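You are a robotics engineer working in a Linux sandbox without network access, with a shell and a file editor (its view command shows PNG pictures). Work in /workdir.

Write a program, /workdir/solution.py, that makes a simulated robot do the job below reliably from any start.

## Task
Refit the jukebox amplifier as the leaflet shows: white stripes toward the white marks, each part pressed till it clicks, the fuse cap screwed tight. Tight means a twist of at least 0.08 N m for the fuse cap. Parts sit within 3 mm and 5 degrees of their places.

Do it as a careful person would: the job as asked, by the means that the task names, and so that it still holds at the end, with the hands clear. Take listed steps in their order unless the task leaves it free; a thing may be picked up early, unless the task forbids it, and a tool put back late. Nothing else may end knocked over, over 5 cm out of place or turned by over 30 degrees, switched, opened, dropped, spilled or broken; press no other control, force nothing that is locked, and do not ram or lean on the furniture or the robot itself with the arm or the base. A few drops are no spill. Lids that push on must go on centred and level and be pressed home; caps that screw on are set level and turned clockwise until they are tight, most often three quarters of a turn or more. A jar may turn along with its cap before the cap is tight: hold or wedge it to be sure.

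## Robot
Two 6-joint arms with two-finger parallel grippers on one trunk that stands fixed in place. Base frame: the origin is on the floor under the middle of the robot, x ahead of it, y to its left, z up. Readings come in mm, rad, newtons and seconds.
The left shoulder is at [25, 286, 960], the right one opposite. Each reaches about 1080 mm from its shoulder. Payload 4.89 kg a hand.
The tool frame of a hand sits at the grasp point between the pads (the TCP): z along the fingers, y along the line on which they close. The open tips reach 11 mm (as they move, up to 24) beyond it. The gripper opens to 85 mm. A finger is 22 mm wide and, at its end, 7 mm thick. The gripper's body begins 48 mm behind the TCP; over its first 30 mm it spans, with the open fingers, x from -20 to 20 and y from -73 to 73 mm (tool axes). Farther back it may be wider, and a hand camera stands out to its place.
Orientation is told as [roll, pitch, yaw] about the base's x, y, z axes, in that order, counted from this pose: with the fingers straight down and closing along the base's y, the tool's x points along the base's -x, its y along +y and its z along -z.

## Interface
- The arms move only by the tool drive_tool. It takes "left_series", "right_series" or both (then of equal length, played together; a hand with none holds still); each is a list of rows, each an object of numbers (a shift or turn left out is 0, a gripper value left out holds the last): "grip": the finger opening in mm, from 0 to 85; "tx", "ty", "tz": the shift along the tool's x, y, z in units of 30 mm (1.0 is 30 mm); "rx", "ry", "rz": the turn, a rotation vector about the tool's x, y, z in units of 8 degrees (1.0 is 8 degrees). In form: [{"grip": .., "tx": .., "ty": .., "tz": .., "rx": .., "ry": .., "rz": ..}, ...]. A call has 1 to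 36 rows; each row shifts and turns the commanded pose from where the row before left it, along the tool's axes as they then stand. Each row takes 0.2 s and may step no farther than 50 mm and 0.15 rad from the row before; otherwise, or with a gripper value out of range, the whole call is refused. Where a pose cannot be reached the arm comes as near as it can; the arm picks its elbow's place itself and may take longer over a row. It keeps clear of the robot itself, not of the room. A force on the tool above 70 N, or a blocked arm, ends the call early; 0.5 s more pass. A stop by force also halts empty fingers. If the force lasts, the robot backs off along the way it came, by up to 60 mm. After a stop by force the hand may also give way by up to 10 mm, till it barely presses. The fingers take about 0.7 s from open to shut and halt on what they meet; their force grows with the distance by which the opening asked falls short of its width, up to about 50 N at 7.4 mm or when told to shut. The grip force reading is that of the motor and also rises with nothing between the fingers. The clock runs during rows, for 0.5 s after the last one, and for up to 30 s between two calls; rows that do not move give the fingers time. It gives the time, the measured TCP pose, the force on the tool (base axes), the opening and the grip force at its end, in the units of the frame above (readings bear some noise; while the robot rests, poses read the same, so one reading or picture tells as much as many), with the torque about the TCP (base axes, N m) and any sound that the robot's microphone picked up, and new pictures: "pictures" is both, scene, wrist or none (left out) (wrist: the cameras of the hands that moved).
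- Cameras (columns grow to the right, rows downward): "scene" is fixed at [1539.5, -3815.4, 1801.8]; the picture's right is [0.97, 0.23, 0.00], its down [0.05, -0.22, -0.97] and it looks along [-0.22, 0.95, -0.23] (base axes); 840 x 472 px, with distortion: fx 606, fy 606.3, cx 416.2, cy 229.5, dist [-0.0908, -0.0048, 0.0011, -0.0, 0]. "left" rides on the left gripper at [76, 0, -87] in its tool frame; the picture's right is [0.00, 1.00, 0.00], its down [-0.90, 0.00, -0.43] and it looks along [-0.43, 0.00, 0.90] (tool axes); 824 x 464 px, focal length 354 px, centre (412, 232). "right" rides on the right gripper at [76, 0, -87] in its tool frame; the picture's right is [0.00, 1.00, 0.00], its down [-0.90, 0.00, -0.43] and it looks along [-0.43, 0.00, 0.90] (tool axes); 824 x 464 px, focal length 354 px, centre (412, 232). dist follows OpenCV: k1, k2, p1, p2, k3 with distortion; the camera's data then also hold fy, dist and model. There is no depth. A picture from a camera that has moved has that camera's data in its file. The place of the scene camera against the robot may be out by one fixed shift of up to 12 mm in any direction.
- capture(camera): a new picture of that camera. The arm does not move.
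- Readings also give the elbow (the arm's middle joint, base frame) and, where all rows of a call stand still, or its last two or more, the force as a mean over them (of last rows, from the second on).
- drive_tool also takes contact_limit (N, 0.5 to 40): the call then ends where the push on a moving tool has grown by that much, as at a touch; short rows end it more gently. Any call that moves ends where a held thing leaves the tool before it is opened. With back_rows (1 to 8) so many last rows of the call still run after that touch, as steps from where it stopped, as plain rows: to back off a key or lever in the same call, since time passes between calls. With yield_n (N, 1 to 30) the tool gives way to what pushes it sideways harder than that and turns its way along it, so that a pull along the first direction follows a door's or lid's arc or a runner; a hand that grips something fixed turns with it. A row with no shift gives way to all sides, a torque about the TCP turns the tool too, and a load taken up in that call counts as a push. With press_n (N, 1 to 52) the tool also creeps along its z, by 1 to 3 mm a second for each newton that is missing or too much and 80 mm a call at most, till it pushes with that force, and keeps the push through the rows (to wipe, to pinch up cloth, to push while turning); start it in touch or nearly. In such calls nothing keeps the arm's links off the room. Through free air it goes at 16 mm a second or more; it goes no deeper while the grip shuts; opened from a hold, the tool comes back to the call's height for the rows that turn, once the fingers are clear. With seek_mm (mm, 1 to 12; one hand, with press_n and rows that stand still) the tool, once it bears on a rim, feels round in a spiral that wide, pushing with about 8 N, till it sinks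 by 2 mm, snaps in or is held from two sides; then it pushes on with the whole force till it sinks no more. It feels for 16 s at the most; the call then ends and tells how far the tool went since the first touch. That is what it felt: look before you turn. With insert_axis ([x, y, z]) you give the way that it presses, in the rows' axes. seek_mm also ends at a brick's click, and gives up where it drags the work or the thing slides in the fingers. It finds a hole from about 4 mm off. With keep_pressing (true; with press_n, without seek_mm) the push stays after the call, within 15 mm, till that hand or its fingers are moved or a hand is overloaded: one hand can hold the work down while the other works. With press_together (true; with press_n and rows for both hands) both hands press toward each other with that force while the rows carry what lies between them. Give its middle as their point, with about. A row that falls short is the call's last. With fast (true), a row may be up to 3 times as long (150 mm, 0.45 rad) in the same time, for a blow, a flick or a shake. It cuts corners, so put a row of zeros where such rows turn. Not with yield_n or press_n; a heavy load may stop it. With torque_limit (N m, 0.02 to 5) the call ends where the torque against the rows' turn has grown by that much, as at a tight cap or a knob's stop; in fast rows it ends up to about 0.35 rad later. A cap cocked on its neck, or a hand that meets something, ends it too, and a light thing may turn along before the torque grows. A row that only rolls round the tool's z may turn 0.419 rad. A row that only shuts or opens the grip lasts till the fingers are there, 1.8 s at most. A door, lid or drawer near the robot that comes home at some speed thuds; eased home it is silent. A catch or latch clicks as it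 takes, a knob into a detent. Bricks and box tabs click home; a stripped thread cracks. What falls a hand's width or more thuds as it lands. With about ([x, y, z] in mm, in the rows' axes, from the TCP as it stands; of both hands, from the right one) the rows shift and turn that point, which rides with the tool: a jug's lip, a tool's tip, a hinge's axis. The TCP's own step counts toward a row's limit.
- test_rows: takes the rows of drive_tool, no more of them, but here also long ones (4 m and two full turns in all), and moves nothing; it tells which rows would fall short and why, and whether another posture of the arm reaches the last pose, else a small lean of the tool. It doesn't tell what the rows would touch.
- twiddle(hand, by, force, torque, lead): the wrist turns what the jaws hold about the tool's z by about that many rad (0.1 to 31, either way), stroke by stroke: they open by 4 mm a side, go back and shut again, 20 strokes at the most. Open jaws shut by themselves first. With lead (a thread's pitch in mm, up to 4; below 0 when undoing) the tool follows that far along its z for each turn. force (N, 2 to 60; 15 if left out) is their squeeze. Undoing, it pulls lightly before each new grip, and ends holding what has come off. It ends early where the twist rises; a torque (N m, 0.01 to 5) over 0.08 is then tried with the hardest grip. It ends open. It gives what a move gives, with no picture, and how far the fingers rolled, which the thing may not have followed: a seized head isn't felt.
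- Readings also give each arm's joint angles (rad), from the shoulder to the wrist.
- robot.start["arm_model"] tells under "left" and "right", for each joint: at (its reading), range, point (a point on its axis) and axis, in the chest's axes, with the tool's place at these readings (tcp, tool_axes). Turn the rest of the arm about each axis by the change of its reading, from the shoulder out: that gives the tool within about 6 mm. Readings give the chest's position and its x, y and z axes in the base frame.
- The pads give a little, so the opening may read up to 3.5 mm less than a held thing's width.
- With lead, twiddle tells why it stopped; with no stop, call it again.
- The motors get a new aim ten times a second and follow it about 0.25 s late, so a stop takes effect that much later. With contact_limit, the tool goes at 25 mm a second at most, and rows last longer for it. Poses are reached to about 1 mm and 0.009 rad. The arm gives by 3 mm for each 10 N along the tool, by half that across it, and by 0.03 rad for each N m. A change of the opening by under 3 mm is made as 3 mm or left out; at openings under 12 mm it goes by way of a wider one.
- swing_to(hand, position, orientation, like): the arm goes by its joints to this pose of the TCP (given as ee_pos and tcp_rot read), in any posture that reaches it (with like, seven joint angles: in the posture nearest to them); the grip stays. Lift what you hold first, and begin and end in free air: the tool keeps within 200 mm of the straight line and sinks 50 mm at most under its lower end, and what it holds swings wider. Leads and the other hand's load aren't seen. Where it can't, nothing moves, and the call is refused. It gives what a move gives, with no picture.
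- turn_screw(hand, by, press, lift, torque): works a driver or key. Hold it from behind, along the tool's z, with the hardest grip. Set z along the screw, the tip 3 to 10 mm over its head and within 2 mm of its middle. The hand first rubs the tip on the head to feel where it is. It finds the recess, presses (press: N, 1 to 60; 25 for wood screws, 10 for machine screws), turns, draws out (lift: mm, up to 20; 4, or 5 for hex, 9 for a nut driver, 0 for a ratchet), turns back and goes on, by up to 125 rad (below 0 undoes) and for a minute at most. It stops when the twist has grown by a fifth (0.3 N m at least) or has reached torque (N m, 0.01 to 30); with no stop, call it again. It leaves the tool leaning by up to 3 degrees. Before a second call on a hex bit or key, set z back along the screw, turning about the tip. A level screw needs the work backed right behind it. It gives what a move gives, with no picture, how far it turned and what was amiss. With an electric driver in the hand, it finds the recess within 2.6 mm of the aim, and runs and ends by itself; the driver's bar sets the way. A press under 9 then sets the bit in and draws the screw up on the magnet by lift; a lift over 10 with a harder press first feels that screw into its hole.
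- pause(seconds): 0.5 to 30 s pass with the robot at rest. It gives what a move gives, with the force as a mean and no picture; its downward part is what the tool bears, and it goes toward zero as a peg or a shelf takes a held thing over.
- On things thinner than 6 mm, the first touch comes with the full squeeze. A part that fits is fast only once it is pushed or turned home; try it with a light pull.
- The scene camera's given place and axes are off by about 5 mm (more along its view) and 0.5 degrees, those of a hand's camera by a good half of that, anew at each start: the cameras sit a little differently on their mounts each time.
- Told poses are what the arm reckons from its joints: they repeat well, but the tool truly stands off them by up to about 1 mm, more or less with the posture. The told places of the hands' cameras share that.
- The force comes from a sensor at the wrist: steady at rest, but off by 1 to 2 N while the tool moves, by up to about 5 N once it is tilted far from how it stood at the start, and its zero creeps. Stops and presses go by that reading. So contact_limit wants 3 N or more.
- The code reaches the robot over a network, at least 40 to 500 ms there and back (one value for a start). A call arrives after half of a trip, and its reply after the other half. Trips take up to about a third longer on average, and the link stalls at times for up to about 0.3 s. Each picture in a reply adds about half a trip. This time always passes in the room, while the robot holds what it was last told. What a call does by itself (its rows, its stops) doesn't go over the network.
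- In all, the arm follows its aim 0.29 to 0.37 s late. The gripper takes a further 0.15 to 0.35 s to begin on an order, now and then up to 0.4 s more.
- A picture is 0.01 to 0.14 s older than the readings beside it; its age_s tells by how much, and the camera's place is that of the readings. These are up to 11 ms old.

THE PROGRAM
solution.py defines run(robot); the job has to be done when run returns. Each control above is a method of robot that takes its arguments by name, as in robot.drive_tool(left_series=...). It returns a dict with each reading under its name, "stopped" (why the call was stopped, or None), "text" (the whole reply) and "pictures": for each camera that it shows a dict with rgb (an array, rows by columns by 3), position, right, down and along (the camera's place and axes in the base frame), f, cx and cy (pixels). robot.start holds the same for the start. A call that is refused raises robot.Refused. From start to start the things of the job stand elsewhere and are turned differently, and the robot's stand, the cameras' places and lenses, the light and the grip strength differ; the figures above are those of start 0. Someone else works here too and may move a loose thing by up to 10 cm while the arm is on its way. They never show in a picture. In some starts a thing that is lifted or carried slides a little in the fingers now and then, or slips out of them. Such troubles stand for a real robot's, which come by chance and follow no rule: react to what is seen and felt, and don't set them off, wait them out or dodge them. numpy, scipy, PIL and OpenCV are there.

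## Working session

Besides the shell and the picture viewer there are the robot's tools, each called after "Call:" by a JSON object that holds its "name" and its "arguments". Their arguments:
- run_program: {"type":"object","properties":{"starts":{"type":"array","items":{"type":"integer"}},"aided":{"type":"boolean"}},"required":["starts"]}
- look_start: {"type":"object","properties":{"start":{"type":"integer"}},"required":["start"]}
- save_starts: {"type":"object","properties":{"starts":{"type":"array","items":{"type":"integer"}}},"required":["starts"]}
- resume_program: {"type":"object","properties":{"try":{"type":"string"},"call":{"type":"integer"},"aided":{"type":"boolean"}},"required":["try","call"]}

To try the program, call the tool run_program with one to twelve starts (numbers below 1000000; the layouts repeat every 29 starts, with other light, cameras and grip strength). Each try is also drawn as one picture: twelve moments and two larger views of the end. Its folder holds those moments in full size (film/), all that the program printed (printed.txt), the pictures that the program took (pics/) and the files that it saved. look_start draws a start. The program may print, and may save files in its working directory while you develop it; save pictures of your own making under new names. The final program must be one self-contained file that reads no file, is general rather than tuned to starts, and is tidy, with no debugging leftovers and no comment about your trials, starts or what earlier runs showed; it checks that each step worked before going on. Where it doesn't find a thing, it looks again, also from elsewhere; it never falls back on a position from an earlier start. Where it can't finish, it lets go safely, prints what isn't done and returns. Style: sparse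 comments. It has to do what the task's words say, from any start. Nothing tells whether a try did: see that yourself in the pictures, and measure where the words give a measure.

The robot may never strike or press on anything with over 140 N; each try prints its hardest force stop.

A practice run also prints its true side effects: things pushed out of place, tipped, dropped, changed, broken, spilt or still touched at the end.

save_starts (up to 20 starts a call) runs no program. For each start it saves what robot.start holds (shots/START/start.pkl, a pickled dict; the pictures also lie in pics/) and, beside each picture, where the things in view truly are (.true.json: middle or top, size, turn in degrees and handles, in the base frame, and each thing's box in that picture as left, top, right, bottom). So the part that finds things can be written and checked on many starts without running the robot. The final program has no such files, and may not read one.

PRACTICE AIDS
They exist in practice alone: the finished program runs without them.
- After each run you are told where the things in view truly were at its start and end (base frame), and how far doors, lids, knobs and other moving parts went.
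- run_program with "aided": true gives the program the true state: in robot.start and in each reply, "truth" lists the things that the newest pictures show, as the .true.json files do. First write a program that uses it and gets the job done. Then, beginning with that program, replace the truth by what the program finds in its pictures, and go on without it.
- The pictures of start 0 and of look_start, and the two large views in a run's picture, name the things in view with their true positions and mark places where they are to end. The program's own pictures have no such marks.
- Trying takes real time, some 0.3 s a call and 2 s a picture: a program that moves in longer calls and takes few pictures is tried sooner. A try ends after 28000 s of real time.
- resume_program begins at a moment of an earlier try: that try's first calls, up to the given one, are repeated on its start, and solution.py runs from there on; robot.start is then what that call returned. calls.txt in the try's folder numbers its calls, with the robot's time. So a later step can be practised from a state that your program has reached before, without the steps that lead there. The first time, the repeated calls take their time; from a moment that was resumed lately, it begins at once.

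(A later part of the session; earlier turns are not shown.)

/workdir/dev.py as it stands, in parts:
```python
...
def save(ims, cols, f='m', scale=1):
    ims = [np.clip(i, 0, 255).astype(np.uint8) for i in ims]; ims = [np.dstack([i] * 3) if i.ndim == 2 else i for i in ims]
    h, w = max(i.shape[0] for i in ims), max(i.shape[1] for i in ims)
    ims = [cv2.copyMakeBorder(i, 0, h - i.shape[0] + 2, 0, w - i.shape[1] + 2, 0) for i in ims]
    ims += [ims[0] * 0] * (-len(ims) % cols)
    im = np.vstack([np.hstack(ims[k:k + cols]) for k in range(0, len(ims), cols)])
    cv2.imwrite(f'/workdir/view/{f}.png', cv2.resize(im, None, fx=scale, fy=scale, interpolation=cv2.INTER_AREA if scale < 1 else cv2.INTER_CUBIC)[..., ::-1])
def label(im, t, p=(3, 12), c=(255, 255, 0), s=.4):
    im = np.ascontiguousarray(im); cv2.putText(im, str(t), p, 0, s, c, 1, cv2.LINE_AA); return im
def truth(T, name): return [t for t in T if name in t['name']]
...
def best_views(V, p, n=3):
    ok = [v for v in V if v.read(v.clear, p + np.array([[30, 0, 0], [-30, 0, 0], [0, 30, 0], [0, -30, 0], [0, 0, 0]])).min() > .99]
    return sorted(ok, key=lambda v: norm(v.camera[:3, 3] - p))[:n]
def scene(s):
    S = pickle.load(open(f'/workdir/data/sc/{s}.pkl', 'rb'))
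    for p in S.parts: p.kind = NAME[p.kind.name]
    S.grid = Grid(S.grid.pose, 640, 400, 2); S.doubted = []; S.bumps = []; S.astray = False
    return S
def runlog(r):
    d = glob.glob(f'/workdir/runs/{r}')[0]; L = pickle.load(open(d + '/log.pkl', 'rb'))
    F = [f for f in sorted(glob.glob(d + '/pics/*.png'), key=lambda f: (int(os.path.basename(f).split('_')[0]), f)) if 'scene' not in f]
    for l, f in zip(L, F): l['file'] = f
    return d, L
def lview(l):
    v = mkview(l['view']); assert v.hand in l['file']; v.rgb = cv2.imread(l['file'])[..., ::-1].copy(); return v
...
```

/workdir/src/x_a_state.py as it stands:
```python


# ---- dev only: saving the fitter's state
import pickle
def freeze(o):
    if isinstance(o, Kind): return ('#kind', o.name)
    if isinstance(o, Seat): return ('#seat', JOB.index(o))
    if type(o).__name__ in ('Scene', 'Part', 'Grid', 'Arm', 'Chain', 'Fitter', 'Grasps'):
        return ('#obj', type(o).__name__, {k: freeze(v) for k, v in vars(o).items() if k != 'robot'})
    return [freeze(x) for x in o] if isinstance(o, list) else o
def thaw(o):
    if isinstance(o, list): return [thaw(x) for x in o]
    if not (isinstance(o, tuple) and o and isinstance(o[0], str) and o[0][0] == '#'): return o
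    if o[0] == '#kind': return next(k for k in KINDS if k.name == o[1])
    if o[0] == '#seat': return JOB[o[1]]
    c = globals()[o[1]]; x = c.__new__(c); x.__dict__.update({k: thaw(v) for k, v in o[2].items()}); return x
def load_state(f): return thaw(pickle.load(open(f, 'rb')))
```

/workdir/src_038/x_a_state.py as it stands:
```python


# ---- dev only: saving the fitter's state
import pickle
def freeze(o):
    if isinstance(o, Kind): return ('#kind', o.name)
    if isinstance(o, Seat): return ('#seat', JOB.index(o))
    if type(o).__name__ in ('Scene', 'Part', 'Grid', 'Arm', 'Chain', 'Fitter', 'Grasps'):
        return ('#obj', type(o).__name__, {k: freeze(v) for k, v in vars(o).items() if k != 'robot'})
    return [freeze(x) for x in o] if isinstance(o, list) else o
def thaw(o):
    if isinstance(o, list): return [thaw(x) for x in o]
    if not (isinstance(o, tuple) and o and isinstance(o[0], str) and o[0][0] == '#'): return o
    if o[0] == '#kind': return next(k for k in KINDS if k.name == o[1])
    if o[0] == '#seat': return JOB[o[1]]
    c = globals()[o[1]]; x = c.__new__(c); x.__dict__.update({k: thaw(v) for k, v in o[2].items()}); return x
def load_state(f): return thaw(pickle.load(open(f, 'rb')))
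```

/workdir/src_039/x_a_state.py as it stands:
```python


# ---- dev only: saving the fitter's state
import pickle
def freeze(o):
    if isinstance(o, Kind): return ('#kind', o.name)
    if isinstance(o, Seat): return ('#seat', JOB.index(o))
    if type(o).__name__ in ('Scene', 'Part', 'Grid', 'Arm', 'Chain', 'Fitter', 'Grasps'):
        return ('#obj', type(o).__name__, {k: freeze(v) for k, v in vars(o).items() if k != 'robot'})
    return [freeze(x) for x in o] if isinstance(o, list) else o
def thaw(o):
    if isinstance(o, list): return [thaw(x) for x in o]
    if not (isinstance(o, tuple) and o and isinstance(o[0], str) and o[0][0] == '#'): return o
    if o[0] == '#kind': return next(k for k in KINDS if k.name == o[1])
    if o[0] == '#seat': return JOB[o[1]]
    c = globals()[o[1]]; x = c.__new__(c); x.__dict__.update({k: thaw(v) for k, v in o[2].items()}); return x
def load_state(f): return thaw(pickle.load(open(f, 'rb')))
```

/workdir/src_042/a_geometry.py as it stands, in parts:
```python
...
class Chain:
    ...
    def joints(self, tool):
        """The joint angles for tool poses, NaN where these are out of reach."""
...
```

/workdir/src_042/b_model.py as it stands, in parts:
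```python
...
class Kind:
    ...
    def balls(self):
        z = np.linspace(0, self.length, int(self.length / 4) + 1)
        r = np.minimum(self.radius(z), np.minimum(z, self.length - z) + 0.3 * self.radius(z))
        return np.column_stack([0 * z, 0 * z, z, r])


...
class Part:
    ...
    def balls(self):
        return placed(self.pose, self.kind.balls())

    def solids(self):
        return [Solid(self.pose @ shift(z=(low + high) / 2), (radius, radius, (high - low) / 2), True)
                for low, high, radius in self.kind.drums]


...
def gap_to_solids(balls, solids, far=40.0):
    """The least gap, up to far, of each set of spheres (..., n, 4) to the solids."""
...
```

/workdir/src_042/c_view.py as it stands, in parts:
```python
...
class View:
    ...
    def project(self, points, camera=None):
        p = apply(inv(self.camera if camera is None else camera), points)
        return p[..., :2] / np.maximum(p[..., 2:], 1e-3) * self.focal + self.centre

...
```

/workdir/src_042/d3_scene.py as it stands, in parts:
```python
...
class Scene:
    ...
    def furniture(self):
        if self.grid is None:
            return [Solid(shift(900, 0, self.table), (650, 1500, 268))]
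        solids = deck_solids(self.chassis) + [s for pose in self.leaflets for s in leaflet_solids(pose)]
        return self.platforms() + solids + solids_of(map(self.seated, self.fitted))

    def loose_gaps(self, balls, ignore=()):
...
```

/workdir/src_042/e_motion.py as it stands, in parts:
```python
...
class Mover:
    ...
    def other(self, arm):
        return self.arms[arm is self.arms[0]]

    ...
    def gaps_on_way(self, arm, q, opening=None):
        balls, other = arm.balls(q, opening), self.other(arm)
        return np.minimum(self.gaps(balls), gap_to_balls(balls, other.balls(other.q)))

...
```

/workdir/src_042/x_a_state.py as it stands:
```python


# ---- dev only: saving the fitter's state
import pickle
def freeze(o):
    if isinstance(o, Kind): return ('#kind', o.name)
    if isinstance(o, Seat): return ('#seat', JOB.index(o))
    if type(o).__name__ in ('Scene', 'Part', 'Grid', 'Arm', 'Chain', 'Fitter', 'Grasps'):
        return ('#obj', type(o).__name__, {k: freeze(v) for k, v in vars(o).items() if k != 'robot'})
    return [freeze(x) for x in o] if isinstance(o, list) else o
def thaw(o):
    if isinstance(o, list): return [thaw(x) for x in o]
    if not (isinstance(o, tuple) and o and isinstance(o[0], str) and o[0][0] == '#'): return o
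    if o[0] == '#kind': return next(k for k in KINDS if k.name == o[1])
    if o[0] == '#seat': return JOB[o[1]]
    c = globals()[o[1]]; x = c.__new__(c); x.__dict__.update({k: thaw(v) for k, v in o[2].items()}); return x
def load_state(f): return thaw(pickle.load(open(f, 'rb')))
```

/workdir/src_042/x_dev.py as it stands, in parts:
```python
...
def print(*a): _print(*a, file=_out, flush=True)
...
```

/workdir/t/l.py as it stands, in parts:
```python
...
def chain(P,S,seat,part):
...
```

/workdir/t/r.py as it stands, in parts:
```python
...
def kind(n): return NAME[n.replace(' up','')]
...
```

```bash
cd /workdir && cat t/n.py; cat > t/r2.py <<'E'
from dev import *
f,name,pose=load_state('runs/042_start60/state_0873_go.pkl')
arm=[a for a in f.arms if a.name==name][0]; print([a.chain.base for a in f.arms])
goal=arm.chain.joints(pose); print(pose,goal,arm.q,arm.opening,f.other(arm).q,f.other(arm).rest)
print(f.gaps_on_way(arm,np.array([arm.q,goal])))
b=arm.balls(goal)
print(gap_to_solids(b,f.scene.furniture()), f.scene.loose_gaps(b),[(p.kind.name,gap_to_solids(b,p.solids())) for p in f.scene.parts])
E
./py t/r2.py; cat src/b_model.py
```

```text
from dev import *
for f in sys.argv[1:]:
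    F,name,pose=load_state(f); a=[x for x in F.arms if x.name==name][0]; o=F.other(a); g=a.chain.joints(pose)
    print(f[5:],name,'q',a.q,'goal',g,'other',o.q,'loads',bool(a.load),bool(o.load))
    for tag,q in (('now',a.q),('goal',g)):
        b=a.balls(q); ob=o.balls(o.q); d=norm(b[:,None,:3]-ob[None,:,:3],axis=-1)-b[:,None,3]-ob[None,:,3]; i,j=np.unravel_index(d.argmin(),d.shape)
        print('   ',tag,'scene %.1f'%F.gaps(b),'arms %.1f'%d.min(),'balls',i-len(b),j-len(ob),'tool',a.chain.forward(q)[0][:3,3],'z',a.chain.forward(q)[0][:3,2])
    print('    other tool',o.measured[:3,3],o.measured[:3,2]); t=time.time(); print('    routes',[bool(F.route(a,g)) for _ in range(3)],'%.1f s'%(time.time()-t))
[array([ 60. , 420. , 959.9]), array([  60. , -420. ,  959.9])]
[[  0.88  -0.46   0.1  731.57]
 [ -0.45  -0.89  -0.06 193.92]
 [  0.12   0.01  -0.99 923.85]
 [  0.     0.     0.     1.  ]] [nan nan nan nan nan nan] [-0.76 -0.36  1.94  1.58  1.57 -0.76] 38.0 [-0.76 -0.36  1.95  1.59  1.57 -0.76] [-0.76 -0.36  1.94  1.59  1.57 -0.76]
[11.3  nan]
40.0 nan [('tall valve', np.float64(40.0)), ('output valve', np.float64(40.0)), ('output valve', np.float64(40.0))]
# ---------------------------------------------------------------- the parts and the chassis

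@dataclass(frozen=True)
class Kind:
    """A solid of revolution. Its frame has z from foot to top, and x toward the stripe if it has one."""
    name: str
    profile: tuple      # (z, radius) from the foot up
    zones: tuple        # (z up to which it goes, material)
    split: float        # z that parts the hand at its foot from the hand at its top
    rings: tuple = ()   # (z, radius) of further circles that show
    dark: tuple = ()    # (z, radius) of a circle that is darker than its like at the other end
    flat: bool = False  # stands on its foot
    keyed: bool = False

    @property
    def length(self):
        return self.profile[-1][0]

    @property
    def girth(self):
        return max(r for _, r in self.profile)

    @property
    def pins(self):
        end, material = self.zones[0]
        return end if material == 'pins' else 0

    def zone(self, z):
        return np.searchsorted([end for end, _ in self.zones[:-1]], z)

    def radius(self, z):
        return np.interp(z, *np.transpose(self.profile))

    def width(self, low, high):
        return 2 * self.radius(np.linspace(low, high, 30)).max()

    @cached_property
    def drums(self):
        """The (z from, z to, radius) of cylinders that hold it."""
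        cuts = [0] + [end for end, _ in self.zones]
        return [(low, high, self.width(low + 0.01, high - 0.01) / 2) for low, high in zip(cuts, cuts[1:])]

    def balls(self):
        z = np.linspace(0, self.length, int(self.length / 4) + 1)
        r = np.minimum(self.radius(z), np.minimum(z, self.length - z) + 0.3 * self.radius(z))
        return np.column_stack([0 * z, 0 * z, z, r])


OCTAL = ((0, 9.5), (10, 9.5), (10, 16), (28, 16))
BULB = Kind('pilot bulb', ((0, 3), (7, 3), (7, 5), (22, 5), (26, 3)), ((7, 'brass'), (26, 'cream')), 14)
FUSE = Kind('fuse', ((0, 3), (32, 3)), ((32, 'steel'),), 21, rings=((6, 3), (26, 3)))
KNOB = Kind('volume knob', ((0, 15), (20, 15)), ((20, 'cream'),), 3, dark=(0, 2), flat=True)
COVER = Kind('lamp cover', ((0, 11), (30, 11), (35, 9), (37, 4)), ((37, 'red'),), 15)
FUSE_CAP = Kind('fuse cap', ((0, 12.5), (25, 12.5)), ((25, 'black'),), 10, rings=((0, 8),), dark=(0, 5), flat=True)
SMALL = Kind('small valve', ((0, 6.4), (7, 6.4), (7, 10.3), (44.5, 10.3), (50.3, 6), (52, 1)),
             ((7, 'pins'), (52, 'glass')), 26, rings=((15.5, 7.9), (39, 7.9), (44.5, 10.2)))
SHIELD = Kind('valve shield', ((0, 13.75), (58.5, 13.75), (60, 12.25)), ((60, 'metal'),), 30,
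              rings=((0, 12.1), (58.5, 13.75), (60, 4.9)), dark=(0, 8.5))
CAPACITOR = Kind('capacitor', OCTAL + ((28, 17), (76.5, 17), (78, 15.5)),
                 ((10, 'pins'), (28, 'black'), (78, 'blue')), 48, rings=((78, 14),), keyed=True)
OUTPUT = Kind('output valve', OCTAL + ((28, 15), (77, 15), (85, 11.5), (88, 3)),
              ((10, 'pins'), (28, 'black'), (88, 'glass')), 54, keyed=True)
TALL = Kind('tall valve', OCTAL + ((28, 15), (65, 21), (72, 21), (88, 14), (98, 13.7), (104, 8), (106, 2)),
            ((10, 'pins'), (28, 'brown'), (106, 'glass')), 56, keyed=True)


@dataclass(frozen=True)
class Seat:
    """A place in the chassis frame: x along it, y to its back, z up from the table."""
    kind: Kind
    x: float
    y: float
    z: float        # of the part's foot when it is home
    mouth: float    # the highest that the foot can touch anything

    def pose(self):
        return shift(self.x, self.y, self.z) @ turn(z=-90 * DEG)


SMALL_SOCKETS = ((-120, -64), (-65, -64), (-10, -64))
OCTAL_SOCKETS = ((0, 68), (-35, 0), (35, 0), (-105, 0))
JOB = ([Seat(BULB, 52, -66, 56, 64), Seat(FUSE, 112, -6, 54, 74),
        Seat(KNOB, 115, -64, 58, 72), Seat(COVER, 52, -66, 55, 82), Seat(FUSE_CAP, 112, -6, 66, 86)]
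       + [Seat(SMALL, x, y, 55.1, 62.1) for x, y in SMALL_SOCKETS]
       + [Seat(SHIELD, x, y, 55, 107) for x, y in SMALL_SOCKETS]
       + [Seat(kind, x, y, 56.2, 66.2) for kind, (x, y) in zip((CAPACITOR, OUTPUT, OUTPUT, TALL), OCTAL_SOCKETS)])
KINDS = list(dict.fromkeys(seat.kind for seat in JOB))
USUAL_TABLE, DECK, BLOCK_TOP = 730, 50, 18

# The valve block's holes: x, y, radius, and the height of the foot of a part that stands in it.
BLOCK_HOLES = {OUTPUT: ((-69, 61, 10.5, 8), (-65, -5, 10.5, 8)), TALL: ((0, 61, 10.5, 8),),
               CAPACITOR: ((69, 60, 10.5, 8),), SMALL: ((4, -4, 7, 11), (60, -4, 7, 11), (60, -60, 7, 11)),
               BULB: ((2, -62, 3.7, 11),), FUSE: ((-55, -62, 3.7, 4),)}

# Log brightness against the table, red and blue against green; then how far each may stray.
MATERIALS = {'glass': ((-0.8, 0, 0), (0.5, 0.12, 0.12)), 'pins': ((-0.5, 0, 0), (0.7, 0.12, 0.12)),
             'metal': ((0.1, 0, 0), (0.55, 0.08, 0.08)), 'black': ((-1.6, 0, 0), (1.0, 0.15, 0.15)),
             'blue': ((-0.45, -0.55, 0.55), (0.7, 0.3, 0.3)), 'brown': ((-1, 0.5, -0.25), (0.6, 0.25, 0.2)),
             'red': ((-0.9, 1.5, 0.05), (0.7, 0.7, 0.25)), 'cream': ((0.3, 0.02, -0.15), (0.5, 0.1, 0.18)),
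             'brass': ((-0.3, 0.12, -0.4), (0.6, 0.2, 0.35)), 'steel': ((-0.3, 0.05, -0.1), (0.9, 0.2, 0.3))}


@dataclass(eq=False)
class Part:
    kind: Kind
    pose: np.ndarray
    sunk: float = 0     # how deep it stands in a hole
    stripe_seen: bool = False

    @property
    def centre(self):
        return apply(self.pose, [0, 0, self.kind.length / 2])

    @property
    def upright(self):
        return self.pose[2, 2] > 0.8

    @property
    def lies(self):
        return bool(abs(self.pose[2, 2]) < 0.8)

    def turned_over(self):
        return self.pose @ shift(z=self.kind.length) @ turn(y=np.pi)

    def balls(self):
        return placed(self.pose, self.kind.balls())

    def solids(self):
        return [Solid(self.pose @ shift(z=(low + high) / 2), (radius, radius, (high - low) / 2), True)
                for low, high, radius in self.kind.drums]


@dataclass
class Solid:
    """A box, or a cylinder along z."""
    pose: np.ndarray
    half: tuple
    round: bool = False

    def points(self):
        return apply(self.pose, vector(*combos(*[np.linspace(-h, h, 5) for h in self.half])))


def solids_of(parts):
    return [solid for part in parts for solid in part.solids()]


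def deck_solids(pose):
    posts = ([(x, y, 18.5, 66.2) for x, y in OCTAL_SOCKETS] + [(x, y, 12, 62.1) for x, y in SMALL_SOCKETS]
             + [(52, -66, 8, 64), (115, -64, 3, 72), (112, -6, 10, 64), (112, -6, 7.3, 74)])
    return ([Solid(pose @ shift(x, 60, 57), (35, 25, 57)) for x in (-105, 105)]
            + [Solid(pose @ shift(x, y, top / 2), (r, r, top / 2), True) for x, y, r, top in posts])


def leaflet_solids(pose):
    return [Solid(pose @ shift(0, side * 48, 132) @ turn(x=side * 20 * DEG), (218, 5, 145)) for side in (-1, 1)]


def placed(pose, balls):
    centres = apply(pose, balls[:, :3])
    return np.concatenate([centres, np.broadcast_to(balls[:, 3:], centres.shape[:-1] + (1,))], -1)


def gap_to_solids(balls, solids, far=40.0):
    """The least gap, up to far, of each set of spheres (..., n, 4) to the solids."""
    flat = balls.reshape(-1, 4)
    gaps = np.full(len(flat), float(far))
    low, high = (flat[:, :3] - flat[:, 3:]).min(0), (flat[:, :3] + flat[:, 3:]).max(0)
    for solid in solids:
        middle, extent = solid.pose[:3, 3], np.abs(solid.pose[:3, :3]) @ solid.half + far
        if (middle - extent > high).any() or (middle + extent < low).any():
            continue
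        p = np.abs((flat[:, :3] - middle) @ solid.pose[:3, :3])
        near = np.flatnonzero((p - solid.half).max(1) - flat[:, 3] < far)
        p = p[near]
        d = np.column_stack([norm(p[:, :2], axis=1), p[:, 2]]) - solid.half[1:] if solid.round else p - solid.half
        distance = norm(np.maximum(d, 0), axis=1) + np.minimum(d.max(1), 0)
        gaps[near] = np.minimum(gaps[near], distance - flat[near, 3])
    return gaps.reshape(balls.shape[:-1]).min(-1)


def gap_to_balls(balls, others):
    """The least gap of each set of spheres (..., n, 4) to other spheres."""
    a, b = balls[..., :3], others[..., :3]
    square = (a * a).sum(-1)[..., None] + (b * b).sum(-1)[..., None, :] - 2 * a @ np.swapaxes(b, -1, -2)
    return (np.sqrt(np.maximum(square, 0)) - balls[..., 3:] - others[..., None, :, 3]).min((-1, -2))
```

```bash
cd /workdir && sed -n 150,200p runs/042_start54/trace.txt | cut -c1-200; echo ======; sed -n 236,275p runs/042_start62/trace.txt | cut -c1-200
```

```text
 lower #540-545 0s z 1.6 F [0.2 0.3 2.7]
 push #546-550 0s z -4.7 F [-1.3  1.2  8.8]
  height_of #553-563 1s 1.0
   #568 r {'contact_limit': 4} z 870.1 F [0.0, 0.2, 1.6] w 0.0    the force on the tool changed by as much as 
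   #571 r {} z 868.1 F [-7.2, -1.1, 28.3] w 0.0 snap  None
  push #569-573 0s z 6.6 F [1.2 2.9 8.8]
 press_on_top #553-574 1s 
fit #503-574 15s ===== valve shield
 locate #575-579 1s 0.36 err [-1.1 -0.2 -1.1] tilt 94/90 yaw 109/25.0
 plan_pick #580-579 7s c 0.1 right p105 s18 w28 play 16
    still 0.38 err [-1.1 -0.2 -1.1] tilt 94/90 yaw 109/25.0
 hold #584-584 0s right w 27.9 foot [-14.9   0.   10.8] axis [55.4 -0.  14.7]
    fit_held 0.53 moved [-0.4  0.4  1.6] err [-0.3  1.3 -2.1] tilt 84/99 yaw -37/-24.0
  hold #593-593 0s left w 28.8 foot [ 1.6 -0.  60.2] axis [ -0.4   0.  -57.3]
 hand_over #586-595 1s 
    fit_held 0.59 moved [ 0.5  0.  -0.4] err [ 0.3  0.  -0.1] tilt 52/129 yaw -136/-73.0
 inspect #596-604 2s left w 27.9 foot [ 2.2  0.1 59.8] axis [ -0.5  -0.1 -57.3]
    sockets [-0.2  0.2] err [-0.2  0.6 -0. ] tilt 0/179 yaw -173/-90.0
   #612 l {'contact_limit': 3.5} z 897.3 F [-0.5, 1.4, 1.7] w 27.9    the force on the tool changed by as much as 
  push #613-617 0s z -2.0 F [0.6 1.7 8.7]
   #618 l {'press_n': 10, 'seek_mm': 4} z 896.7 F [-1.1, -0.9, 8.9] w 27.3  [0.0, 0.1, -0.1] None
 lower #605-618 0s z 52.6 F [-1.1 -0.9  8.9]
valve shield: it does not go in
 follow_chassis #620-630 0s [704.8  26.9 729.3] -43.0 true [([705.0, 27.0, 787.0], -43.0)]
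    fit_held 0.66 moved [-0.   0.1 -4.5] err [0.4 1.  0.2] tilt 44/136 yaw -114/-50.0
 inspect #631-639 1s left w 26.7 foot [ 2.4  0.2 55.3] axis [ -0.8  -0.2 -57.3]
    sockets [-0.3 -0.2] err [-0.3  0.7  0.7] tilt 0/180 yaw -143/-67.0
   #647 l {'contact_limit': 3.5} z 892.6 F [0.1, 0.4, 1.4] w 26.7    the force on the tool changed by as much as 
  push #648-652 0s z -1.5 F [1.4 1.1 8.2]
   #653 l {'press_n': 10, 'seek_mm': 4} z 892.7 F [-1.7, 0.4, 8.4] w 26.7  [-0.4, 0.4, 0.0] None
 lower #640-653 0s z 53.1 F [-1.7  0.4  8.4]
valve shield: it does not go in
 follow_chassis #655-667 0s [704.8  26.9 729.3] -43.0 true [([705.0, 27.0, 787.0], -43.0)]
    fit_held 0.67 moved [-0.1 -0.1  0.2] err [-0.8  0.5  0.2] tilt 46/134 yaw -112/-26.0
 inspect #668-678 1s left w 26.7 foot [ 2.3  0.1 55.5] axis [ -0.9  -0.1 -57.3]
    sockets [-0.4 -0.1] err [-0.8  0.3 -0.2] tilt 0/180 yaw -143/-68.0
   #683 l {'contact_limit': 3.5} z 892.7 F [-0.5, 0.2, 1.4] w 26.7    the force on the tool changed by as much as 
  push #684-688 0s z -1.5 F [-0.8  0.6  9. ]
   #689 l {'press_n': 10, 'seek_mm': 4} z 892.9 F [-0.6, -0.9, 7.7] w 26.7  [-0.9, 0.9, 0.0] None
 lower #679-689 0s z 53.1 F [-0.6 -0.9  7.7]
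valve shield: it does not go in
 follow_chassis #691-703 0s [704.8  26.9 729.3] -43.0 true [([705.0, 27.0, 787.0], -43.0)]
   #705 l {'contact_limit': 3} z 776.1 F [-0.1, 3.9, 2.0] w 26.7    the force on the tool changed by as much as 
 put_down #704-707 0s 
valve shield: it is not where it was seen
 follow_chassis #716-719 0s [704.8  26.9 729.3] -43.0 true [([705.0, 27.0, 787.0], -43.0)]
 take_stock #720-736 20s table 729.3, 5 parts [('valve shield', 8)]
 locate #737-741 1s 0.55 err [-1.4 -0.5 -0.8] tilt 89/90 yaw -101/-11.0
 plan_pick #742-741 8s c 0.2 left p105 s18 w28 play 16
    still 0.58 err [-1.4 -0.5 -0.8] tilt 89/90 yaw -101/-11.0
 hold #746-746 0s left w 28.5 foot [-15.3   0.   11.1] axis [55.3 -0.  15.1]
======
 line_up #743-747 1s 
fit #691-747 12s ===== output valve
 locate #748-752 1s 0.48 err [-0.1  0.2 -1.7] tilt 86/85 yaw 82/178.0
 plan_pick #753-752 6s c 1.2 right p105 s25 w33 play 16
    still 0.60 err [-0.1  0.2 -1.7] tilt 86/85 yaw 82/178.0
 hold #757-757 0s right w 32.9 foot [-21.4  -0.   10.2] axis [55.3  0.  14.8]
    fit_held 0.61 moved [-2.6 -0.2  0.5] err [ 2.2  1.3 -2.7] tilt 57/62 yaw 83/-123.0
  hold #766-766 0s left w 42.4 foot [-0.1  0.  80.3] axis [ -0.1  -0.  -57.3]
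 hand_over #759-768 1s 
    fit_held 0.34 moved [ 1.4 -0.1 -1.9] err [-1.2 -0.1 -0.4] tilt 51/55 yaw -154/-8.0
    stripe 0.1
 inspect #769-783 2s left w 42.4 foot [ 1.8 -0.2 78.4] axis [ -0.7   0.1 -57.3]
    sockets [ 0.2 -0.1] err [ 0.9  0.6 -0.6] tilt 0/6 yaw 44/133.0
   #790 l {'contact_limit': 3.5} z 874.2 F [0.6, -2.1, 1.6] w 42.4    the force on the tool changed by as much as 
  push #791-795 0s z -1.7 F [ 1.  -3.9  9.8]
   #796 l {'press_n': 10, 'seek_mm': 4} z 873.7 F [1.1, -2.0, 7.7] w 42.0  [3.9, -0.1, -0.1] None
 lower #784-796 1s z 8.6 F [ 1.1 -2.   7.7]
tall valve: it does not go in
 follow_chassis #798-802 0s [750.2 117.1 730.6] 133.5 true [([750.0, 117.0, 787.0], 134.0)]
    fit_held 0.45 moved [ 1.4 -0.  -1.5] err [0.  0.6 1. ] tilt 44/47 yaw 172/-91.0
    stripe 2.9
 inspect #803-819 2s left w 42.0 foot [ 8.3 -0.3 76.6] axis [ -6.2   0.3 -57. ]
    sockets [ 0.5 -0.1] err [1.  0.5 0.6] tilt 0/4 yaw 44/134.0
   #827 l {'contact_limit': 3.5} z 873.8 F [1.2, -1.5, 1.6] w 42.0    the force on the tool changed by as much as 
  push #828-832 0s z -1.6 F [ 1.4 -2.9  7.8]
   #833 l {'press_n': 10, 'seek_mm': 4} z 865.4 F [0.5, -1.7, 2.2] w 42.0  [-0.1, 1.3, -8.3]  it sank and bears again, or is held from two
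 lower #820-833 1s z 1.6 F [ 0.5 -1.7  2.2]
   #836 l {} z 863.6 F [-8.0, -2.4, 26.2] w 41.6 snap  None
 push #834-839 0s z -0.2 F [ 1.  -3.7  7.5]
 follow_chassis #842-865 5s [750.2 117.1 730.6] 133.5 true [([750.0, 117.0, 787.0], 134.0)]
    stripe 0.5
    stripe -1.9
  stripe_error #866-870 1s -0.7 err [-0.5  1.   0.8] tilt 0/0 yaw 134/134.0
 line_up #866-870 1s 
fit #748-870 20s ===== tall valve
All parts are fitted.
cpu 203 clock 2106.5
```

```bash
cd /workdir && grep -nE "take_stock|find_chassis|^[a-z]|locate|still" runs/042_start58/trace.txt | cut -c1-170 | head -70; echo =====; sed -n 10,40p runs/042_start60/trace.txt | cut -c1-200
```

```text
1:find_chassis #1-41 29s table 729.9, 15 parts [('valve shield', 6)]
2: locate #42-45 0s 0.63 err [-0.6  0.6 -0.3] tilt 90/90 yaw 100/-77.0
4:    still 0.64 err [-0.6  0.6 -0.3] tilt 90/90 yaw 100/-77.0
16:fit #42-89 3s ===== pilot bulb
17: locate #90-97 0s 0.43 err [-0.9 -1.  -0.4] tilt 0/0 yaw -45/-45.0
19:    still 0.47 err [-0.9 -1.  -0.4] tilt 0/0 yaw -45/-45.0
26:fit #90-127 3s ===== fuse
27: locate #128-131 0s 0.50 err [-1.6 -0.4 -0.4] tilt 0/0 yaw -45/-2.0
29:    still 0.68 err [-1.6 -0.4 -0.4] tilt 0/0 yaw -45/-2.0
38:fit #128-158 3s ===== volume knob
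39: locate #159-166 1s 0.78 err [-0.4 -0.3 -0.2] tilt 88/90 yaw -46/-46.0
41:    still 0.00 err [ 50.6 -84.3  -0.2] tilt 88/88 yaw -46/59.0
42:lamp cover: it is not where it was seen
44: take_stock #181-194 24s table 729.9, 11 parts [('valve shield', 6), ('valve shield', 9)]
45: locate #195-199 1s 0.77 err [ 0.2 -0.8  0.1] tilt 88/89 yaw -36/58.0
47:    still 0.78 err [ 0.2 -0.8  0.1] tilt 88/89 yaw -36/58.0
59:fit #159-235 39s ===== lamp cover
60: locate #236-240 0s 0.64 err [ 0.5  0.2 -0.6] tilt 0/0 yaw -45/22.0
62:    still 0.77 err [ 0.5  0.2 -0.6] tilt 0/0 yaw -45/22.0
77:fit #236-295 3s ===== fuse cap
78: locate #296-299 1s 0.43 err [ 0.4 -0.  -0.9] tilt 90/90 yaw -20/178.0
80:    still 0.43 err [ 0.4 -0.  -0.9] tilt 90/90 yaw -20/178.0
92:fit #296-338 5s ===== small valve
93: locate #339-343 1s 0.45 err [-0.3  0.1 -0.5] tilt 89/90 yaw -97/83.0
95:    still 0.44 err [-0.3  0.1 -0.5] tilt 89/90 yaw -97/83.0
107:fit #339-387 6s ===== small valve
108:small valve: none is in sight
110: take_stock #394-409 21s table 729.9, 7 parts [('valve shield', 8)]
111:small valve: none is in sight
113: take_stock #418-430 20s table 729.9, 7 parts [('valve shield', 6)]
114:small valve: none is in sight
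116: take_stock #436-448 25s table 729.9, 7 parts []
117:small valve: none is in sight
119: take_stock #454-470 26s table 729.9, 7 parts [('valve shield', 8), ('valve shield', 6)]
120:small valve: none is in sight
122: take_stock #476-488 27s table 729.9, 7 parts [('valve shield', 6), ('valve shield', 6)]
123:small valve: none is in sight
125: take_stock #494-509 26s table 729.9, 7 parts []
126:small valve: none is in sight
128: take_stock #518-533 20s table 729.9, 8 parts [('valve shield', 8), ('valve shield', 6)]
129: locate #534-537 1s 0.42 err [-1.7  0.3 -0. ] tilt 94/90 yaw -156/-65.0
131:    still 0.42 err [-1.7  0.3 -0. ] tilt 94/90 yaw -156/-65.0
142:fit #388-584 178s ===== small valve
143: locate #585-589 1s 0.47 err [-0.   0.4 -0.5] tilt 91/90 yaw -153/115.0
145:    still 0.49 err [-0.   0.4 -0.5] tilt 91/90 yaw -153/115.0
158:fit #585-627 18s ===== valve shield
159:valve shield: it is not where it was seen
161: take_stock #641-653 20s table 729.9, 5 parts [('valve shield', 6)]
162: locate #654-658 1s 0.39 err [-0.8 -0.3  0.3] tilt 89/90 yaw -107/-18.0
164:    still 0.60 err [-0.8 -0.3  0.3] tilt 89/90 yaw -107/-18.0
176:fit #628-697 36s ===== valve shield
177:valve shield: none is in sight
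179: take_stock #706-719 22s table 729.9, 5 parts [('valve shield', 8)]
180:valve shield: it is not where it was seen
182: take_stock #729-741 21s table 729.9, 5 parts [('valve shield', 7)]
183: locate #742-745 1s 0.30 err [ 1.3 -3.9  1. ] tilt 101/90 yaw 15/-72.0
185:    still 0.21 err [ 1.3 -3.9  1. ] tilt 101/90 yaw 15/-72.0
197:fit #698-783 78s ===== valve shield
198: locate #784-788 1s 0.61 err [-0.5 -0.6 -2. ] tilt 89/90 yaw -15/72.0
200:    still 0.49 err [-0.5 -0.6 -2. ] tilt 89/90 yaw -15/72.0
218:fit #784-843 9s ===== capacitor
219: locate #844-851 1s 0.51 err [-0.7 -1.7 -0.7] tilt 92/91 yaw 74/-17.0
221:    still 0.54 err [-0.7 -1.7 -0.7] tilt 92/91 yaw 74/-17.0
238:fit #844-907 31s ===== output valve
239: locate #908-911 1s 0.61 err [-0.1 -1.  -2.8] tilt 92/91 yaw 34/-57.0
241:    still 0.60 err [-0.1 -1.  -2.8] tilt 92/91 yaw 34/-57.0
258:fit #908-964 9s ===== output valve
259: locate #965-968 1s 0.48 err [-0.3 -0.6 -0.9] tilt 85/85 yaw 7/121.0
261:    still 0.41 err [-0.3 -0.6 -0.9] tilt 85/85 yaw 7/121.0
279:fit #965-1031 11s ===== tall valve
=====
 drag #79-85 0s 
 take_stock #86-109 23s table 731.0, 15 parts []
 locate #110-117 1s 0.66 err [-0.6 -2.2  1.9] tilt 90/90 yaw 115/-153.0
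 plan_pick #118-117 5s c 7.2 right p75 s2 w10 play 5
    still 0.73 err [-0.6 -2.2  1.9] tilt 90/90 yaw 115/-153.0
 hold #126-126 0s right w 9.7 foot [-1.6  0.  26.3] axis [ 55.3  -0.  -15. ]
    fit_held 0.00 moved [0. 0. 0.] err [-1.  -0.6  2. ] tilt 41/41 yaw 98/-35.0
  hold #135-135 0s left w 9.7 foot [ 2.9  0.  42.2] axis [ -8.   -0.  -56.7]
 hand_over #128-137 1s 
    fit_held 0.49 moved [0.9 0.  1.7] err [-0.4 -0.1  0.8] tilt 47/41 yaw -140/76.0
 inspect #138-146 1s left w 9.2 foot [ 3.7  0.  43.9] axis [ -7.5  -0.  -56.8]
    sockets [-0.7 -0.2] err [ 0.  -1.   0.5] tilt 0/6 yaw -169/56.0
   #151 l {'contact_limit': 3.5} z 838.1 F [0.1, 0.3, 0.3] w 0.0    the force on the tool changed by as much as 
pilot bulb: the part slipped out
 follow_chassis #156-160 0s [763.7 165.1 731. ] -44.0 true [([764.0, 165.0, 787.0], -44.0)]
 take_stock #161-179 31s table 731.0, 15 parts []
 locate #180-187 0s 0.39 err [0.9 0.7 2.2] tilt 0/0 yaw -134/49.0
 plan_pick #188-187 1s c 0.8 left p0 s15 w10 play 16
    still 0.47 err [0.9 0.7 2.2] tilt 0/0 yaw -134/49.0
 hold #192-192 0s left w 10.3 foot [ 0.  -0.  40.2] axis [ -0.2   0.  -57.3]
    fit_held 0.61 moved [-0.7  0.   0.2] err [-0.   1.   1.3] tilt 54/55 yaw -45/138.0
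 inspect #194-201 1s left w 10.3 foot [-0.5  0.  40.3] axis [ -0.9   0.  -57.3]
    sockets [0.1 0. ] err [-0.   0.1  2. ] tilt 0/1 yaw -79/104.0
   #206 l {'contact_limit': 3.5} z 829.3 F [0.2, 0.5, 1.4] w 10.3    the force on the tool changed by as much as 
 lower #202-206 0s z 2.0 F [0.2 0.5 1.4]
   #209 l {} z 828.0 F [-6.8, 3.5, 27.9] w 10.3 snap  None
 push #207-211 0s z 0.7 F [ 2.8 -0.6  7.3]
fit #42-213 92s ===== pilot bulb
 locate #214-218 0s 0.48 err [0.4 0.5 0.9] tilt 0/0 yaw -44/-45.0
 plan_pick #219-218 0s c 2.3 right p8 s24 w6 play 16
    still 0.48 err [0.4 0.5 0.9] tilt 0/0 yaw -44/-45.0
```

```bash
cd /workdir && cat src/c_view.py src/d2_outline.py
```

```text
# ---------------------------------------------------------------- pictures

def blur(image, sigma):
    return cv2.GaussianBlur(image, (0, 0), sigma)


def disc(radius):
    return cv2.getStructuringElement(cv2.MORPH_ELLIPSE, (2 * int(radius) + 1,) * 2)


def sample(image, pixels):
    """Reads a picture between its pixels; outside it is 0."""
    flat = pixels.reshape(-1, 2).astype(np.float32)
    padded = np.resize(flat, (len(flat) // 1000 + 1, 1000, 2))
    values = cv2.remap(image, padded, None, cv2.INTER_LINEAR).reshape((-1,) + image.shape[2:])
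    return values[:len(flat)].reshape(pixels.shape[:-1] + image.shape[2:])


def tones(rgb):
    """Log brightness, and the log ratios of red and of blue to green."""
    red, green, blue = cv2.split(np.log(rgb.astype(np.float32) + 12))
    return cv2.merge([(red + green + blue) / 3, red - green, blue - green])


def slope(image):
    return cv2.Sobel(image, -1, 1, 0) / 8, cv2.Sobel(image, -1, 0, 1) / 8


def colour_cast(rgb):
    """The tint of a camera, from the smooth and nearly grey parts of a picture of the table."""
    tone = blur(tones(rgb), 1.5)
    tints = tone[(np.hypot(*slope(tone[..., 0])) < 0.01) & (tone[..., 0] > 4.3), 1:]
    cast = np.zeros(2)
    for reach in (0.2, 0.1, 0.06):
        cast = np.median(tints[norm(tints - cast, axis=1) < reach], axis=0)
    return np.float32([0, *cast])


class View:
    """A hand camera's picture, with the pixels that the robot itself covers."""

    def __init__(self, picture, arm, arms):
        self.rgb, self.hand, self.tool = picture['rgb'], arm.name, arm.measured
        self.tools = {a.name: a.measured for a in arms}
        self.focal, self.centre = picture['f'], np.array([picture['cx'], picture['cy']]) - 0.5
        self.mount, self.cast = arm.mount, arm.cast
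        self.robot_balls = np.vstack([a.balls(a.q, loaded=False) for a in arms])

    @property
    def camera(self):
        return self.tool @ EYE @ nudge(self.mount)

    def project(self, points, camera=None):
        p = apply(inv(self.camera if camera is None else camera), points)
        return p[..., :2] / np.maximum(p[..., 2:], 1e-3) * self.focal + self.centre

    def cover(self, balls):
        """The pixels that the spheres hide."""
        mask = np.zeros(self.rgb.shape[:2], np.uint8)
        rim = vector(np.cos(circle(12)), np.sin(circle(12)), 0)
        for *centre, radius in placed(inv(self.camera), balls):
            ray = unit(centre)
            side = unit(np.cross(ray, [0.01, 1, 0]))
            p = centre + radius * 1.04 * rim @ np.array([side, np.cross(ray, side), ray])
            if p[:, 2].min() > 10:
                cv2.fillConvexPoly(mask, np.int32(p[:, :2] / p[:, 2:] * self.focal + self.centre + 0.5), 1)
        return mask

    def unhidden(self, solids, level):
        """1 where neither the robot nor a solid hides what lies at that height."""
        mask = self.clear.copy()
        for solid in solids:
            points = solid.points()
            points[:, 2] = np.maximum(points[:, 2], level)
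            points = points[apply(inv(self.camera), points)[:, 2] > 20]
            if len(points):
                cv2.fillConvexPoly(mask, cv2.convexHull(np.int32(self.project(points))), 0)
        return mask

    @cached_property
    def clear(self):
        """1 where the robot is not in the way."""
        hidden = cv2.morphologyEx(self.cover(self.robot_balls + [0, 0, 0, 1.5]), cv2.MORPH_CLOSE, disc(12))
        return 1 - hidden.astype(np.float32)

    @cached_property
    def tone(self):
        return blur(tones(self.rgb) - self.cast * (self.rgb.min(2, keepdims=True) < 250), 0.7)

    @cached_property
    def plain(self):
        """Numbers the smooth grey patches, which may be bare table."""
        light, red, blue = cv2.split(blur(self.tone, 1))
        grey = (np.abs(red) < 0.055) & (np.abs(blue) < 0.13) & (light > 3.9)
        mask = np.uint8(grey & (np.hypot(*slope(light)) < 0.02) & (self.clear > 0))
        return cv2.connectedComponents(cv2.morphologyEx(mask, cv2.MORPH_OPEN, disc(1)), None, 4, cv2.CV_16U)[1]

    def set_bare(self, pixels):
        """Notes the pixels of bare table, and how bright the table is round each place in the picture."""
        self.bare = np.uint8(pixels)
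        small = cv2.merge([self.bare * self.tone[..., 0], np.float32(pixels)])[::8, ::8]
        small = blur(small, 4) + 0.01 * small.mean((0, 1)) + np.float32([5e-6, 1e-6])
        self.table_light = small[..., 0] / small[..., 1]

    def against_table(self):
        tone = blur(self.tone, 1)
        tone[..., 0] -= cv2.resize(self.table_light, self.bare.shape[::-1])
        return tone

    def read(self, image, points):
        return sample(image, self.project(points))

    def flatten(self, image, grid, z=0, between_pixels=cv2.INTER_LINEAR):
        """An image as it falls on the cells of a grid at height z; 0 where they do not show."""
        plane = (inv(self.camera) @ grid.pose @ shift(*grid.corner, z))[:3, [0, 1, 3]] * [grid.step, grid.step, 1]
        lens = np.array([[self.focal, 0, self.centre[0]], [0, self.focal, self.centre[1]], [0, 0, 1]])
        flat = cv2.warpPerspective(image, lens @ plane, grid.shape[::-1], flags=between_pixels | cv2.WARP_INVERSE_MAP)
        rows, columns = np.ogrid[:grid.shape[0], :grid.shape[1]]
        flat[plane[2, 0] * columns < -plane[2, 1] * rows - plane[2, 2]] = 0
        return flat


class Grid:
    """Square cells round the origin of a frame, with columns along its x and rows along its y."""

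    def __init__(self, pose, half_x, half_y, step):
        self.pose, self.step = pose, step
        xs, ys = (np.arange(-(h // step), h // step + 1, dtype=np.float32) * step for h in (half_x, half_y))
        self.x, self.y, self.corner, self.shape = xs[None], ys[:, None], np.array([xs[0], ys[0]]), (len(ys), len(xs))

    def point(self, row, column):
        return apply(self.pose, vector(self.x[0, column], self.y[row, 0], 0))

    def cells(self, points):
        return (apply(inv(self.pose), points)[..., :2] - self.corner) / self.step

    def distance(self, point):
        """How far each cell lies from the foot of a point."""
        x, y, _ = np.float32(apply(inv(self.pose), point))
        return np.hypot(self.x - x, self.y - y)

    def local(self, yaw):
        """The cells' x and y in axes that are turned by yaw."""
        return self.x * np.cos(yaw) + self.y * np.sin(yaw), self.y * np.cos(yaw) - self.x * np.sin(yaw)

    def search(self, evidence, pattern, reach, yaws):
        """For each cell, the best match of the layers of pattern(x, y) with those of the evidence, and its yaw."""
        window = Grid(self.pose, reach, reach, self.step)
        layers = [np.asarray(layer, np.float32) for layer in evidence]
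        best, best_yaw = np.full(self.shape, -np.inf, np.float32), np.zeros(self.shape, np.float32)
        for yaw in yaws:
            kernels = np.float32(pattern(*window.local(yaw))).reshape(-1, *window.shape)
            match = sum(cv2.filter2D(layer, -1, kernel, borderType=cv2.BORDER_CONSTANT)
                        for layer, kernel in zip(layers, kernels))
            best_yaw[match > best], best = yaw, np.maximum(best, match)
        return best, best_yaw

    def peak(self, match, yaw):
        cell = np.unravel_index(match.argmax(), match.shape)
        return frame(self.point(*cell), self.pose[:3, :3]) @ turn(z=yaw[cell]), match[cell]

    def vote(self, views, z, test):
        """From -1 to 1: how far the views agree that the cells at height z lie in the pixels test(view)."""
        total, seen = 0, 1e-4
        for view in views:
            yes, clear = cv2.split(view.flatten(cv2.merge([view.clear * test(view), view.clear]), self, z))
            total, seen = total + 2 * yes - clear, seen + clear
        return total / seen


def aimed(target, direction, distance, roll):
    """Tool poses whose camera looks along direction and has the target clear of the fingers."""
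    along = unit(direction)
    right = unit(np.cross(along, vector(np.cos(roll), np.sin(roll), 0)))
    camera = frame(target - along * np.reshape(distance, (-1, 1)), np.stack([right, np.cross(along, right), along], -1))
    return camera @ turn(x=-10 * DEG) @ inv(EYE)


# ---------------------------------------------------------------- fitting a part's outline

def shows(kind, points, eye):
    """Which points of a part the part itself does not hide from the eye."""
    ray = points[:, None] + unit(eye - points)[:, None] * np.geomspace(1.5, 100, 14)[:, None]
    within = (ray[..., 2] > kind.pins + 0.1) & (ray[..., 2] < kind.length - 0.1)
    return ~(within & (norm(ray[..., :2], axis=-1) < kind.radius(ray[..., 2]) - 0.25)).any(1)


def outline(kind, eye, sunk=0):
    """Points on the edges that a part shows to an eye, and their tangents, in the part's frame."""
    z = np.arange(kind.pins + 0.75, kind.length, 1.5)
    r, flare = kind.radius(z), (kind.radius(z + 0.2) - kind.radius(z - 0.2)) / 0.4
    cosine = (r + flare * (eye[2] - z)) / max(np.hypot(*eye[:2]), 1e-3)
    z, r, flare, cosine = (np.tile(a[np.abs(cosine) < 1], 2) for a in (z, r, flare, cosine))
    a = np.arctan2(eye[1], eye[0]) + np.arccos(cosine) * np.repeat([1, -1], len(z) // 2)
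    points, tangents = [vector(r * np.cos(a), r * np.sin(a), z)], [vector(flare * np.cos(a), flare * np.sin(a), 1)]
    rims = [(z, kind.width(z - 0.01, z + 0.01) / 2) for z in {kind.pins, *(end for end, _ in kind.zones)}]
    for z, r in rims + list(kind.rings):
        a = circle(int(4 * r))
        points.append(vector(r * np.cos(a), r * np.sin(a), z))
        tangents.append(vector(-np.sin(a), np.cos(a), 0))
    points, tangents = np.vstack(points), np.vstack(tangents)
    inner = (norm(points[:, :2], axis=1) < kind.radius(points[:, 2]) - 1) & (points[:, 2] % kind.length > 0)
    shown = (shows(kind, points, eye) | inner & (points[:, :2] @ eye[:2] > 0)) & (points[:, 2] >= sunk)
    return points[shown], tangents[shown]


def edges_across(view, pixels, normals, offsets):
    """From 0 to 1: how sharp an edge the picture has at each offset along each normal, and square to it."""
    spots = pixels[:, None] + normals[:, None] * offsets[:, None]
    across, along = (norm((sample(view.tone, spots + step) - sample(view.tone, spots - step)) * [0.5, 0.35, 0.35], axis=-1)
                     for step in (normals[:, None], normals[:, None, ::-1] * [1, -1]))
    strength = np.maximum(across - 0.7 * along, 0)
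    crest = (strength / (ndimage.maximum_filter1d(strength, 7) + 1e-6)) ** 4
    return crest * strength ** 2 / (strength ** 2 + 0.04 ** 2) * sample(view.clear, spots)


def fit_outline(kind, views, place, spread, sunk=0):
    """The x, within about spread of 0, for which the part at place(x, view) best fits the edges, and the fit, 0 to 1."""
    spread = np.asarray(spread, float)
    x, score, offsets = 0 * spread, 0, np.arange(-30, 30.1, 0.5)
    random = np.random.default_rng(0)
    for width in (1.0, 0.3):
        profiles, levers = [], []
        for view in views:
            pose = place(x, view)
            points, tangents = outline(kind, apply(inv(pose), view.camera[:3, 3]), sunk)
            pixels = view.project(apply(pose, points))
            normals = unit(view.project(apply(pose, points + 0.1 * tangents)) - pixels)[:, ::-1] * [1, -1]
            shown = sample(view.clear, pixels) > 0.99
            moved = [view.project(apply(place(x + step, view), points)) - pixels for step in np.diag(spread / 10)]
            profiles.append(edges_across(view, pixels[shown], normals[shown], offsets))
            levers.append(10 * (np.array(moved) * normals).sum(-1).T[shown])
        profiles, levers = np.vstack(profiles), np.vstack(levers)
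        if len(levers) < 20:
            return x, 0
        rows, best, scatter = np.arange(len(levers)), 0 * x, width * np.eye(len(x))
        for _ in range(8):
            soft = ndimage.gaussian_filter1d(profiles, 0.7 + 0.5 * np.sqrt(((levers @ scatter) ** 2).sum(1).mean()))
            tries = np.vstack([best, best + random.normal(size=(300, len(x))) @ scatter.T])
            at = np.clip(np.rint(2 * tries @ levers.T).astype(int) + 60, 0, 120)
            gain = soft[rows, at].mean(1) / soft.max(1).mean() - 0.02 * ((tries + x / spread) ** 2).sum(1)
            elite = tries[np.argsort(-gain)[:25]]
            best, scatter = elite[:8].mean(0), np.linalg.cholesky(1.3 * np.cov(elite.T) + 1e-6 * np.eye(len(x)))
        at = np.clip(np.rint(2 * levers @ best).astype(int) + 60, 0, 120)
        x, score = x + best * spread, ndimage.maximum_filter1d(profiles, 3)[rows, at].mean()
    return x, score


def fit_part(kind, views, pose, spread, sunk=0):
    """Refits a pose; spread is how far off it may be across and along the part, in tilt, and in height."""
    middle = shift(z=kind.length / 2)
    centre, (aside, tilt, height) = pose @ middle, spread

    def place(x, _=None):
        return shift(*x[:3]) @ centre @ turn(x[3], x[4], 0) @ inv(middle)

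    x, score = fit_outline(kind, views, place, [aside, aside, height, tilt, tilt], sunk)
    return place(x), score


def streaks(view, pose):
    """From -1 to 1: how far the picture is streaked lengthwise at a part's foot, as by pins."""
    across = unit(np.cross(pose[:3, 2], view.camera[:3, 3] - pose[:3, 3]))
    points = pose[:3, 3] + np.arange(-1, 9, 0.5)[:, None] * pose[:3, 2] + np.arange(-7, 7, 0.5)[:, None, None] * across
    along, aside = np.square(slope(view.read(view.tone, points)[..., 0]))
    return np.mean((aside - along) / (aside + along + 0.02 ** 2))


def right_way_round(kind, views, pose):
    """Above 0 if the pins, or the opening, show at the end where they should."""
    if kind is SMALL:
        return 4 * np.mean([streaks(view, pose) - streaks(view, Part(kind, pose).turned_over()) for view in views])
    if not kind.dark:
        return 0
    lights = []
    for z in (kind.dark[0], kind.length - kind.dark[0]):
        outward = np.sign(2 * z - kind.length)
        ring = apply(pose, kind.dark[1] * vector(np.cos(circle(16)), np.sin(circle(16)), 0) + z * UP)
        facing = [outward * unit(view.camera[:3, 3] - ring.mean(0)) @ pose[:3, 2] for view in views]
        if max(facing) < 0.15:
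            return 0
        view = views[np.argmax(facing)]
        lights.append(np.percentile(view.read(view.tone, ring)[:, 0], 25))
    return np.tanh(2 * (lights[1] - lights[0]))


def likeness(tone, material):
    middle, spread = np.float32(MATERIALS[material])
    off = np.square((tone - middle) / spread) @ np.float32([1, 1, 1])
    return np.exp(-off * off / 4)


def colour_match(part, views):
    """From 0 to 1: how well the pictures show the part's materials where they belong."""
    kind = part.kind
    side = np.arange(kind.pins + 1, kind.length, 2)
    lid = np.arange(4, kind.girth - 2, 1.5) if kind.flat else side[:0]
    z, r, up = np.r_[side, 0 * lid + kind.length], np.r_[kind.radius(side), lid], np.r_[0 * side, 0 * lid + 1]
    k, angle = combos(np.arange(len(z)), circle(16))
    z, out, up = z[k], vector(np.cos(angle), np.sin(angle), 0), up[k, None]
    points, normals = r[k, None] * out + z[:, None] * UP, (1 - up) * out + up * UP
    zone = kind.zone(z)
    sums, weights = 0, 0
    for view in views:
        eye, pixels = apply(inv(part.pose), view.camera[:3, 3]), view.project(apply(part.pose, points))
        facing = (normals * unit(eye - points)).sum(1)
        weight = np.maximum(facing, 0) ** 2 * shows(kind, points, eye) * sample(view.clear, pixels)
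        tone = sample(view.tone, pixels) - np.outer(sample(view.table_light, np.minimum(pixels / 8, [102, 57])), [1, 0, 0])
        like = np.choose(zone, [likeness(tone, material) for _, material in kind.zones])
        sums, weights = sums + np.bincount(zone, weight * like), weights + np.bincount(zone, weight)
    seen = weights > 0.15 * weights.max()
    return np.exp(np.mean(np.log((sums[seen] + 0.5) / (weights[seen] + 1)))) if seen.any() else 0.5
```

```bash
cd /workdir && cat > t/r3.py <<'E'
from dev import *
d,L=runlog('042_start58')
ls=[l for l in L if 394<=l['n']<=409]; V=[lview(l) for l in ls]
T={(t['name'],tuple(t['centre'])):t for l in ls for t in l['truth']}
for k in T: print(k[0],np.round(k[1]),T[k]['yaw'])
ims=[]
for name in ('small','shield'):
  for t in truth(T.values(),name):
    c=np.array(t['centre'])
    if c[2]>780: continue
    for v in best_views(V,c,3):
        p=v.project(c); M=np.array([[3,0,3*(50-p[0])],[0,3,3*(50-p[1])]]); ims.append(label(cv2.warpAffine(v.rgb,M,(300,300),flags=cv2.INTER_CUBIC),name+str(c.round())))
    ims+=[ims[0]*0]*(-len(ims)%3)
save(ims,6,scale=0.9)
E
./py t/r3.py
```

```text
amplifier chassis [752.  80. 787.] -45.0
small valve [622. 120. 811.] -125.0
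valve shield [416. 179. 744.] -18.0
small valve [660.  81. 811.] -139.0
valve shield [611. 220. 744.] 115.0
valve shield [578.  -3. 744.] -72.0
capacitor [ 896. -371.  747.] 72.0
tall valve [ 682. -141.  750.] 121.0
output valve [1004. -118.  746.] -57.0
output valve [651. -48. 746.] -17.0
lamp cover [742.  -4. 804.] 10.0
volume knob [788. -47. 798.] 148.0
fuse cap [827.  -4. 809.] 103.0
amplifier leaflet [960. 188. 863.] -46.0
small valve [ 930. -291.  740.] -65.0
valve block [ 875. -190.  739.] -45.0
window wheel [1068. -283.  741.] 15.0
round dog treat [ 962. -354.  736.] -45.0
round dog treat [ 906. -409.  736.] -41.0
round dog treat [ 962. -431.  736.] -45.0
```

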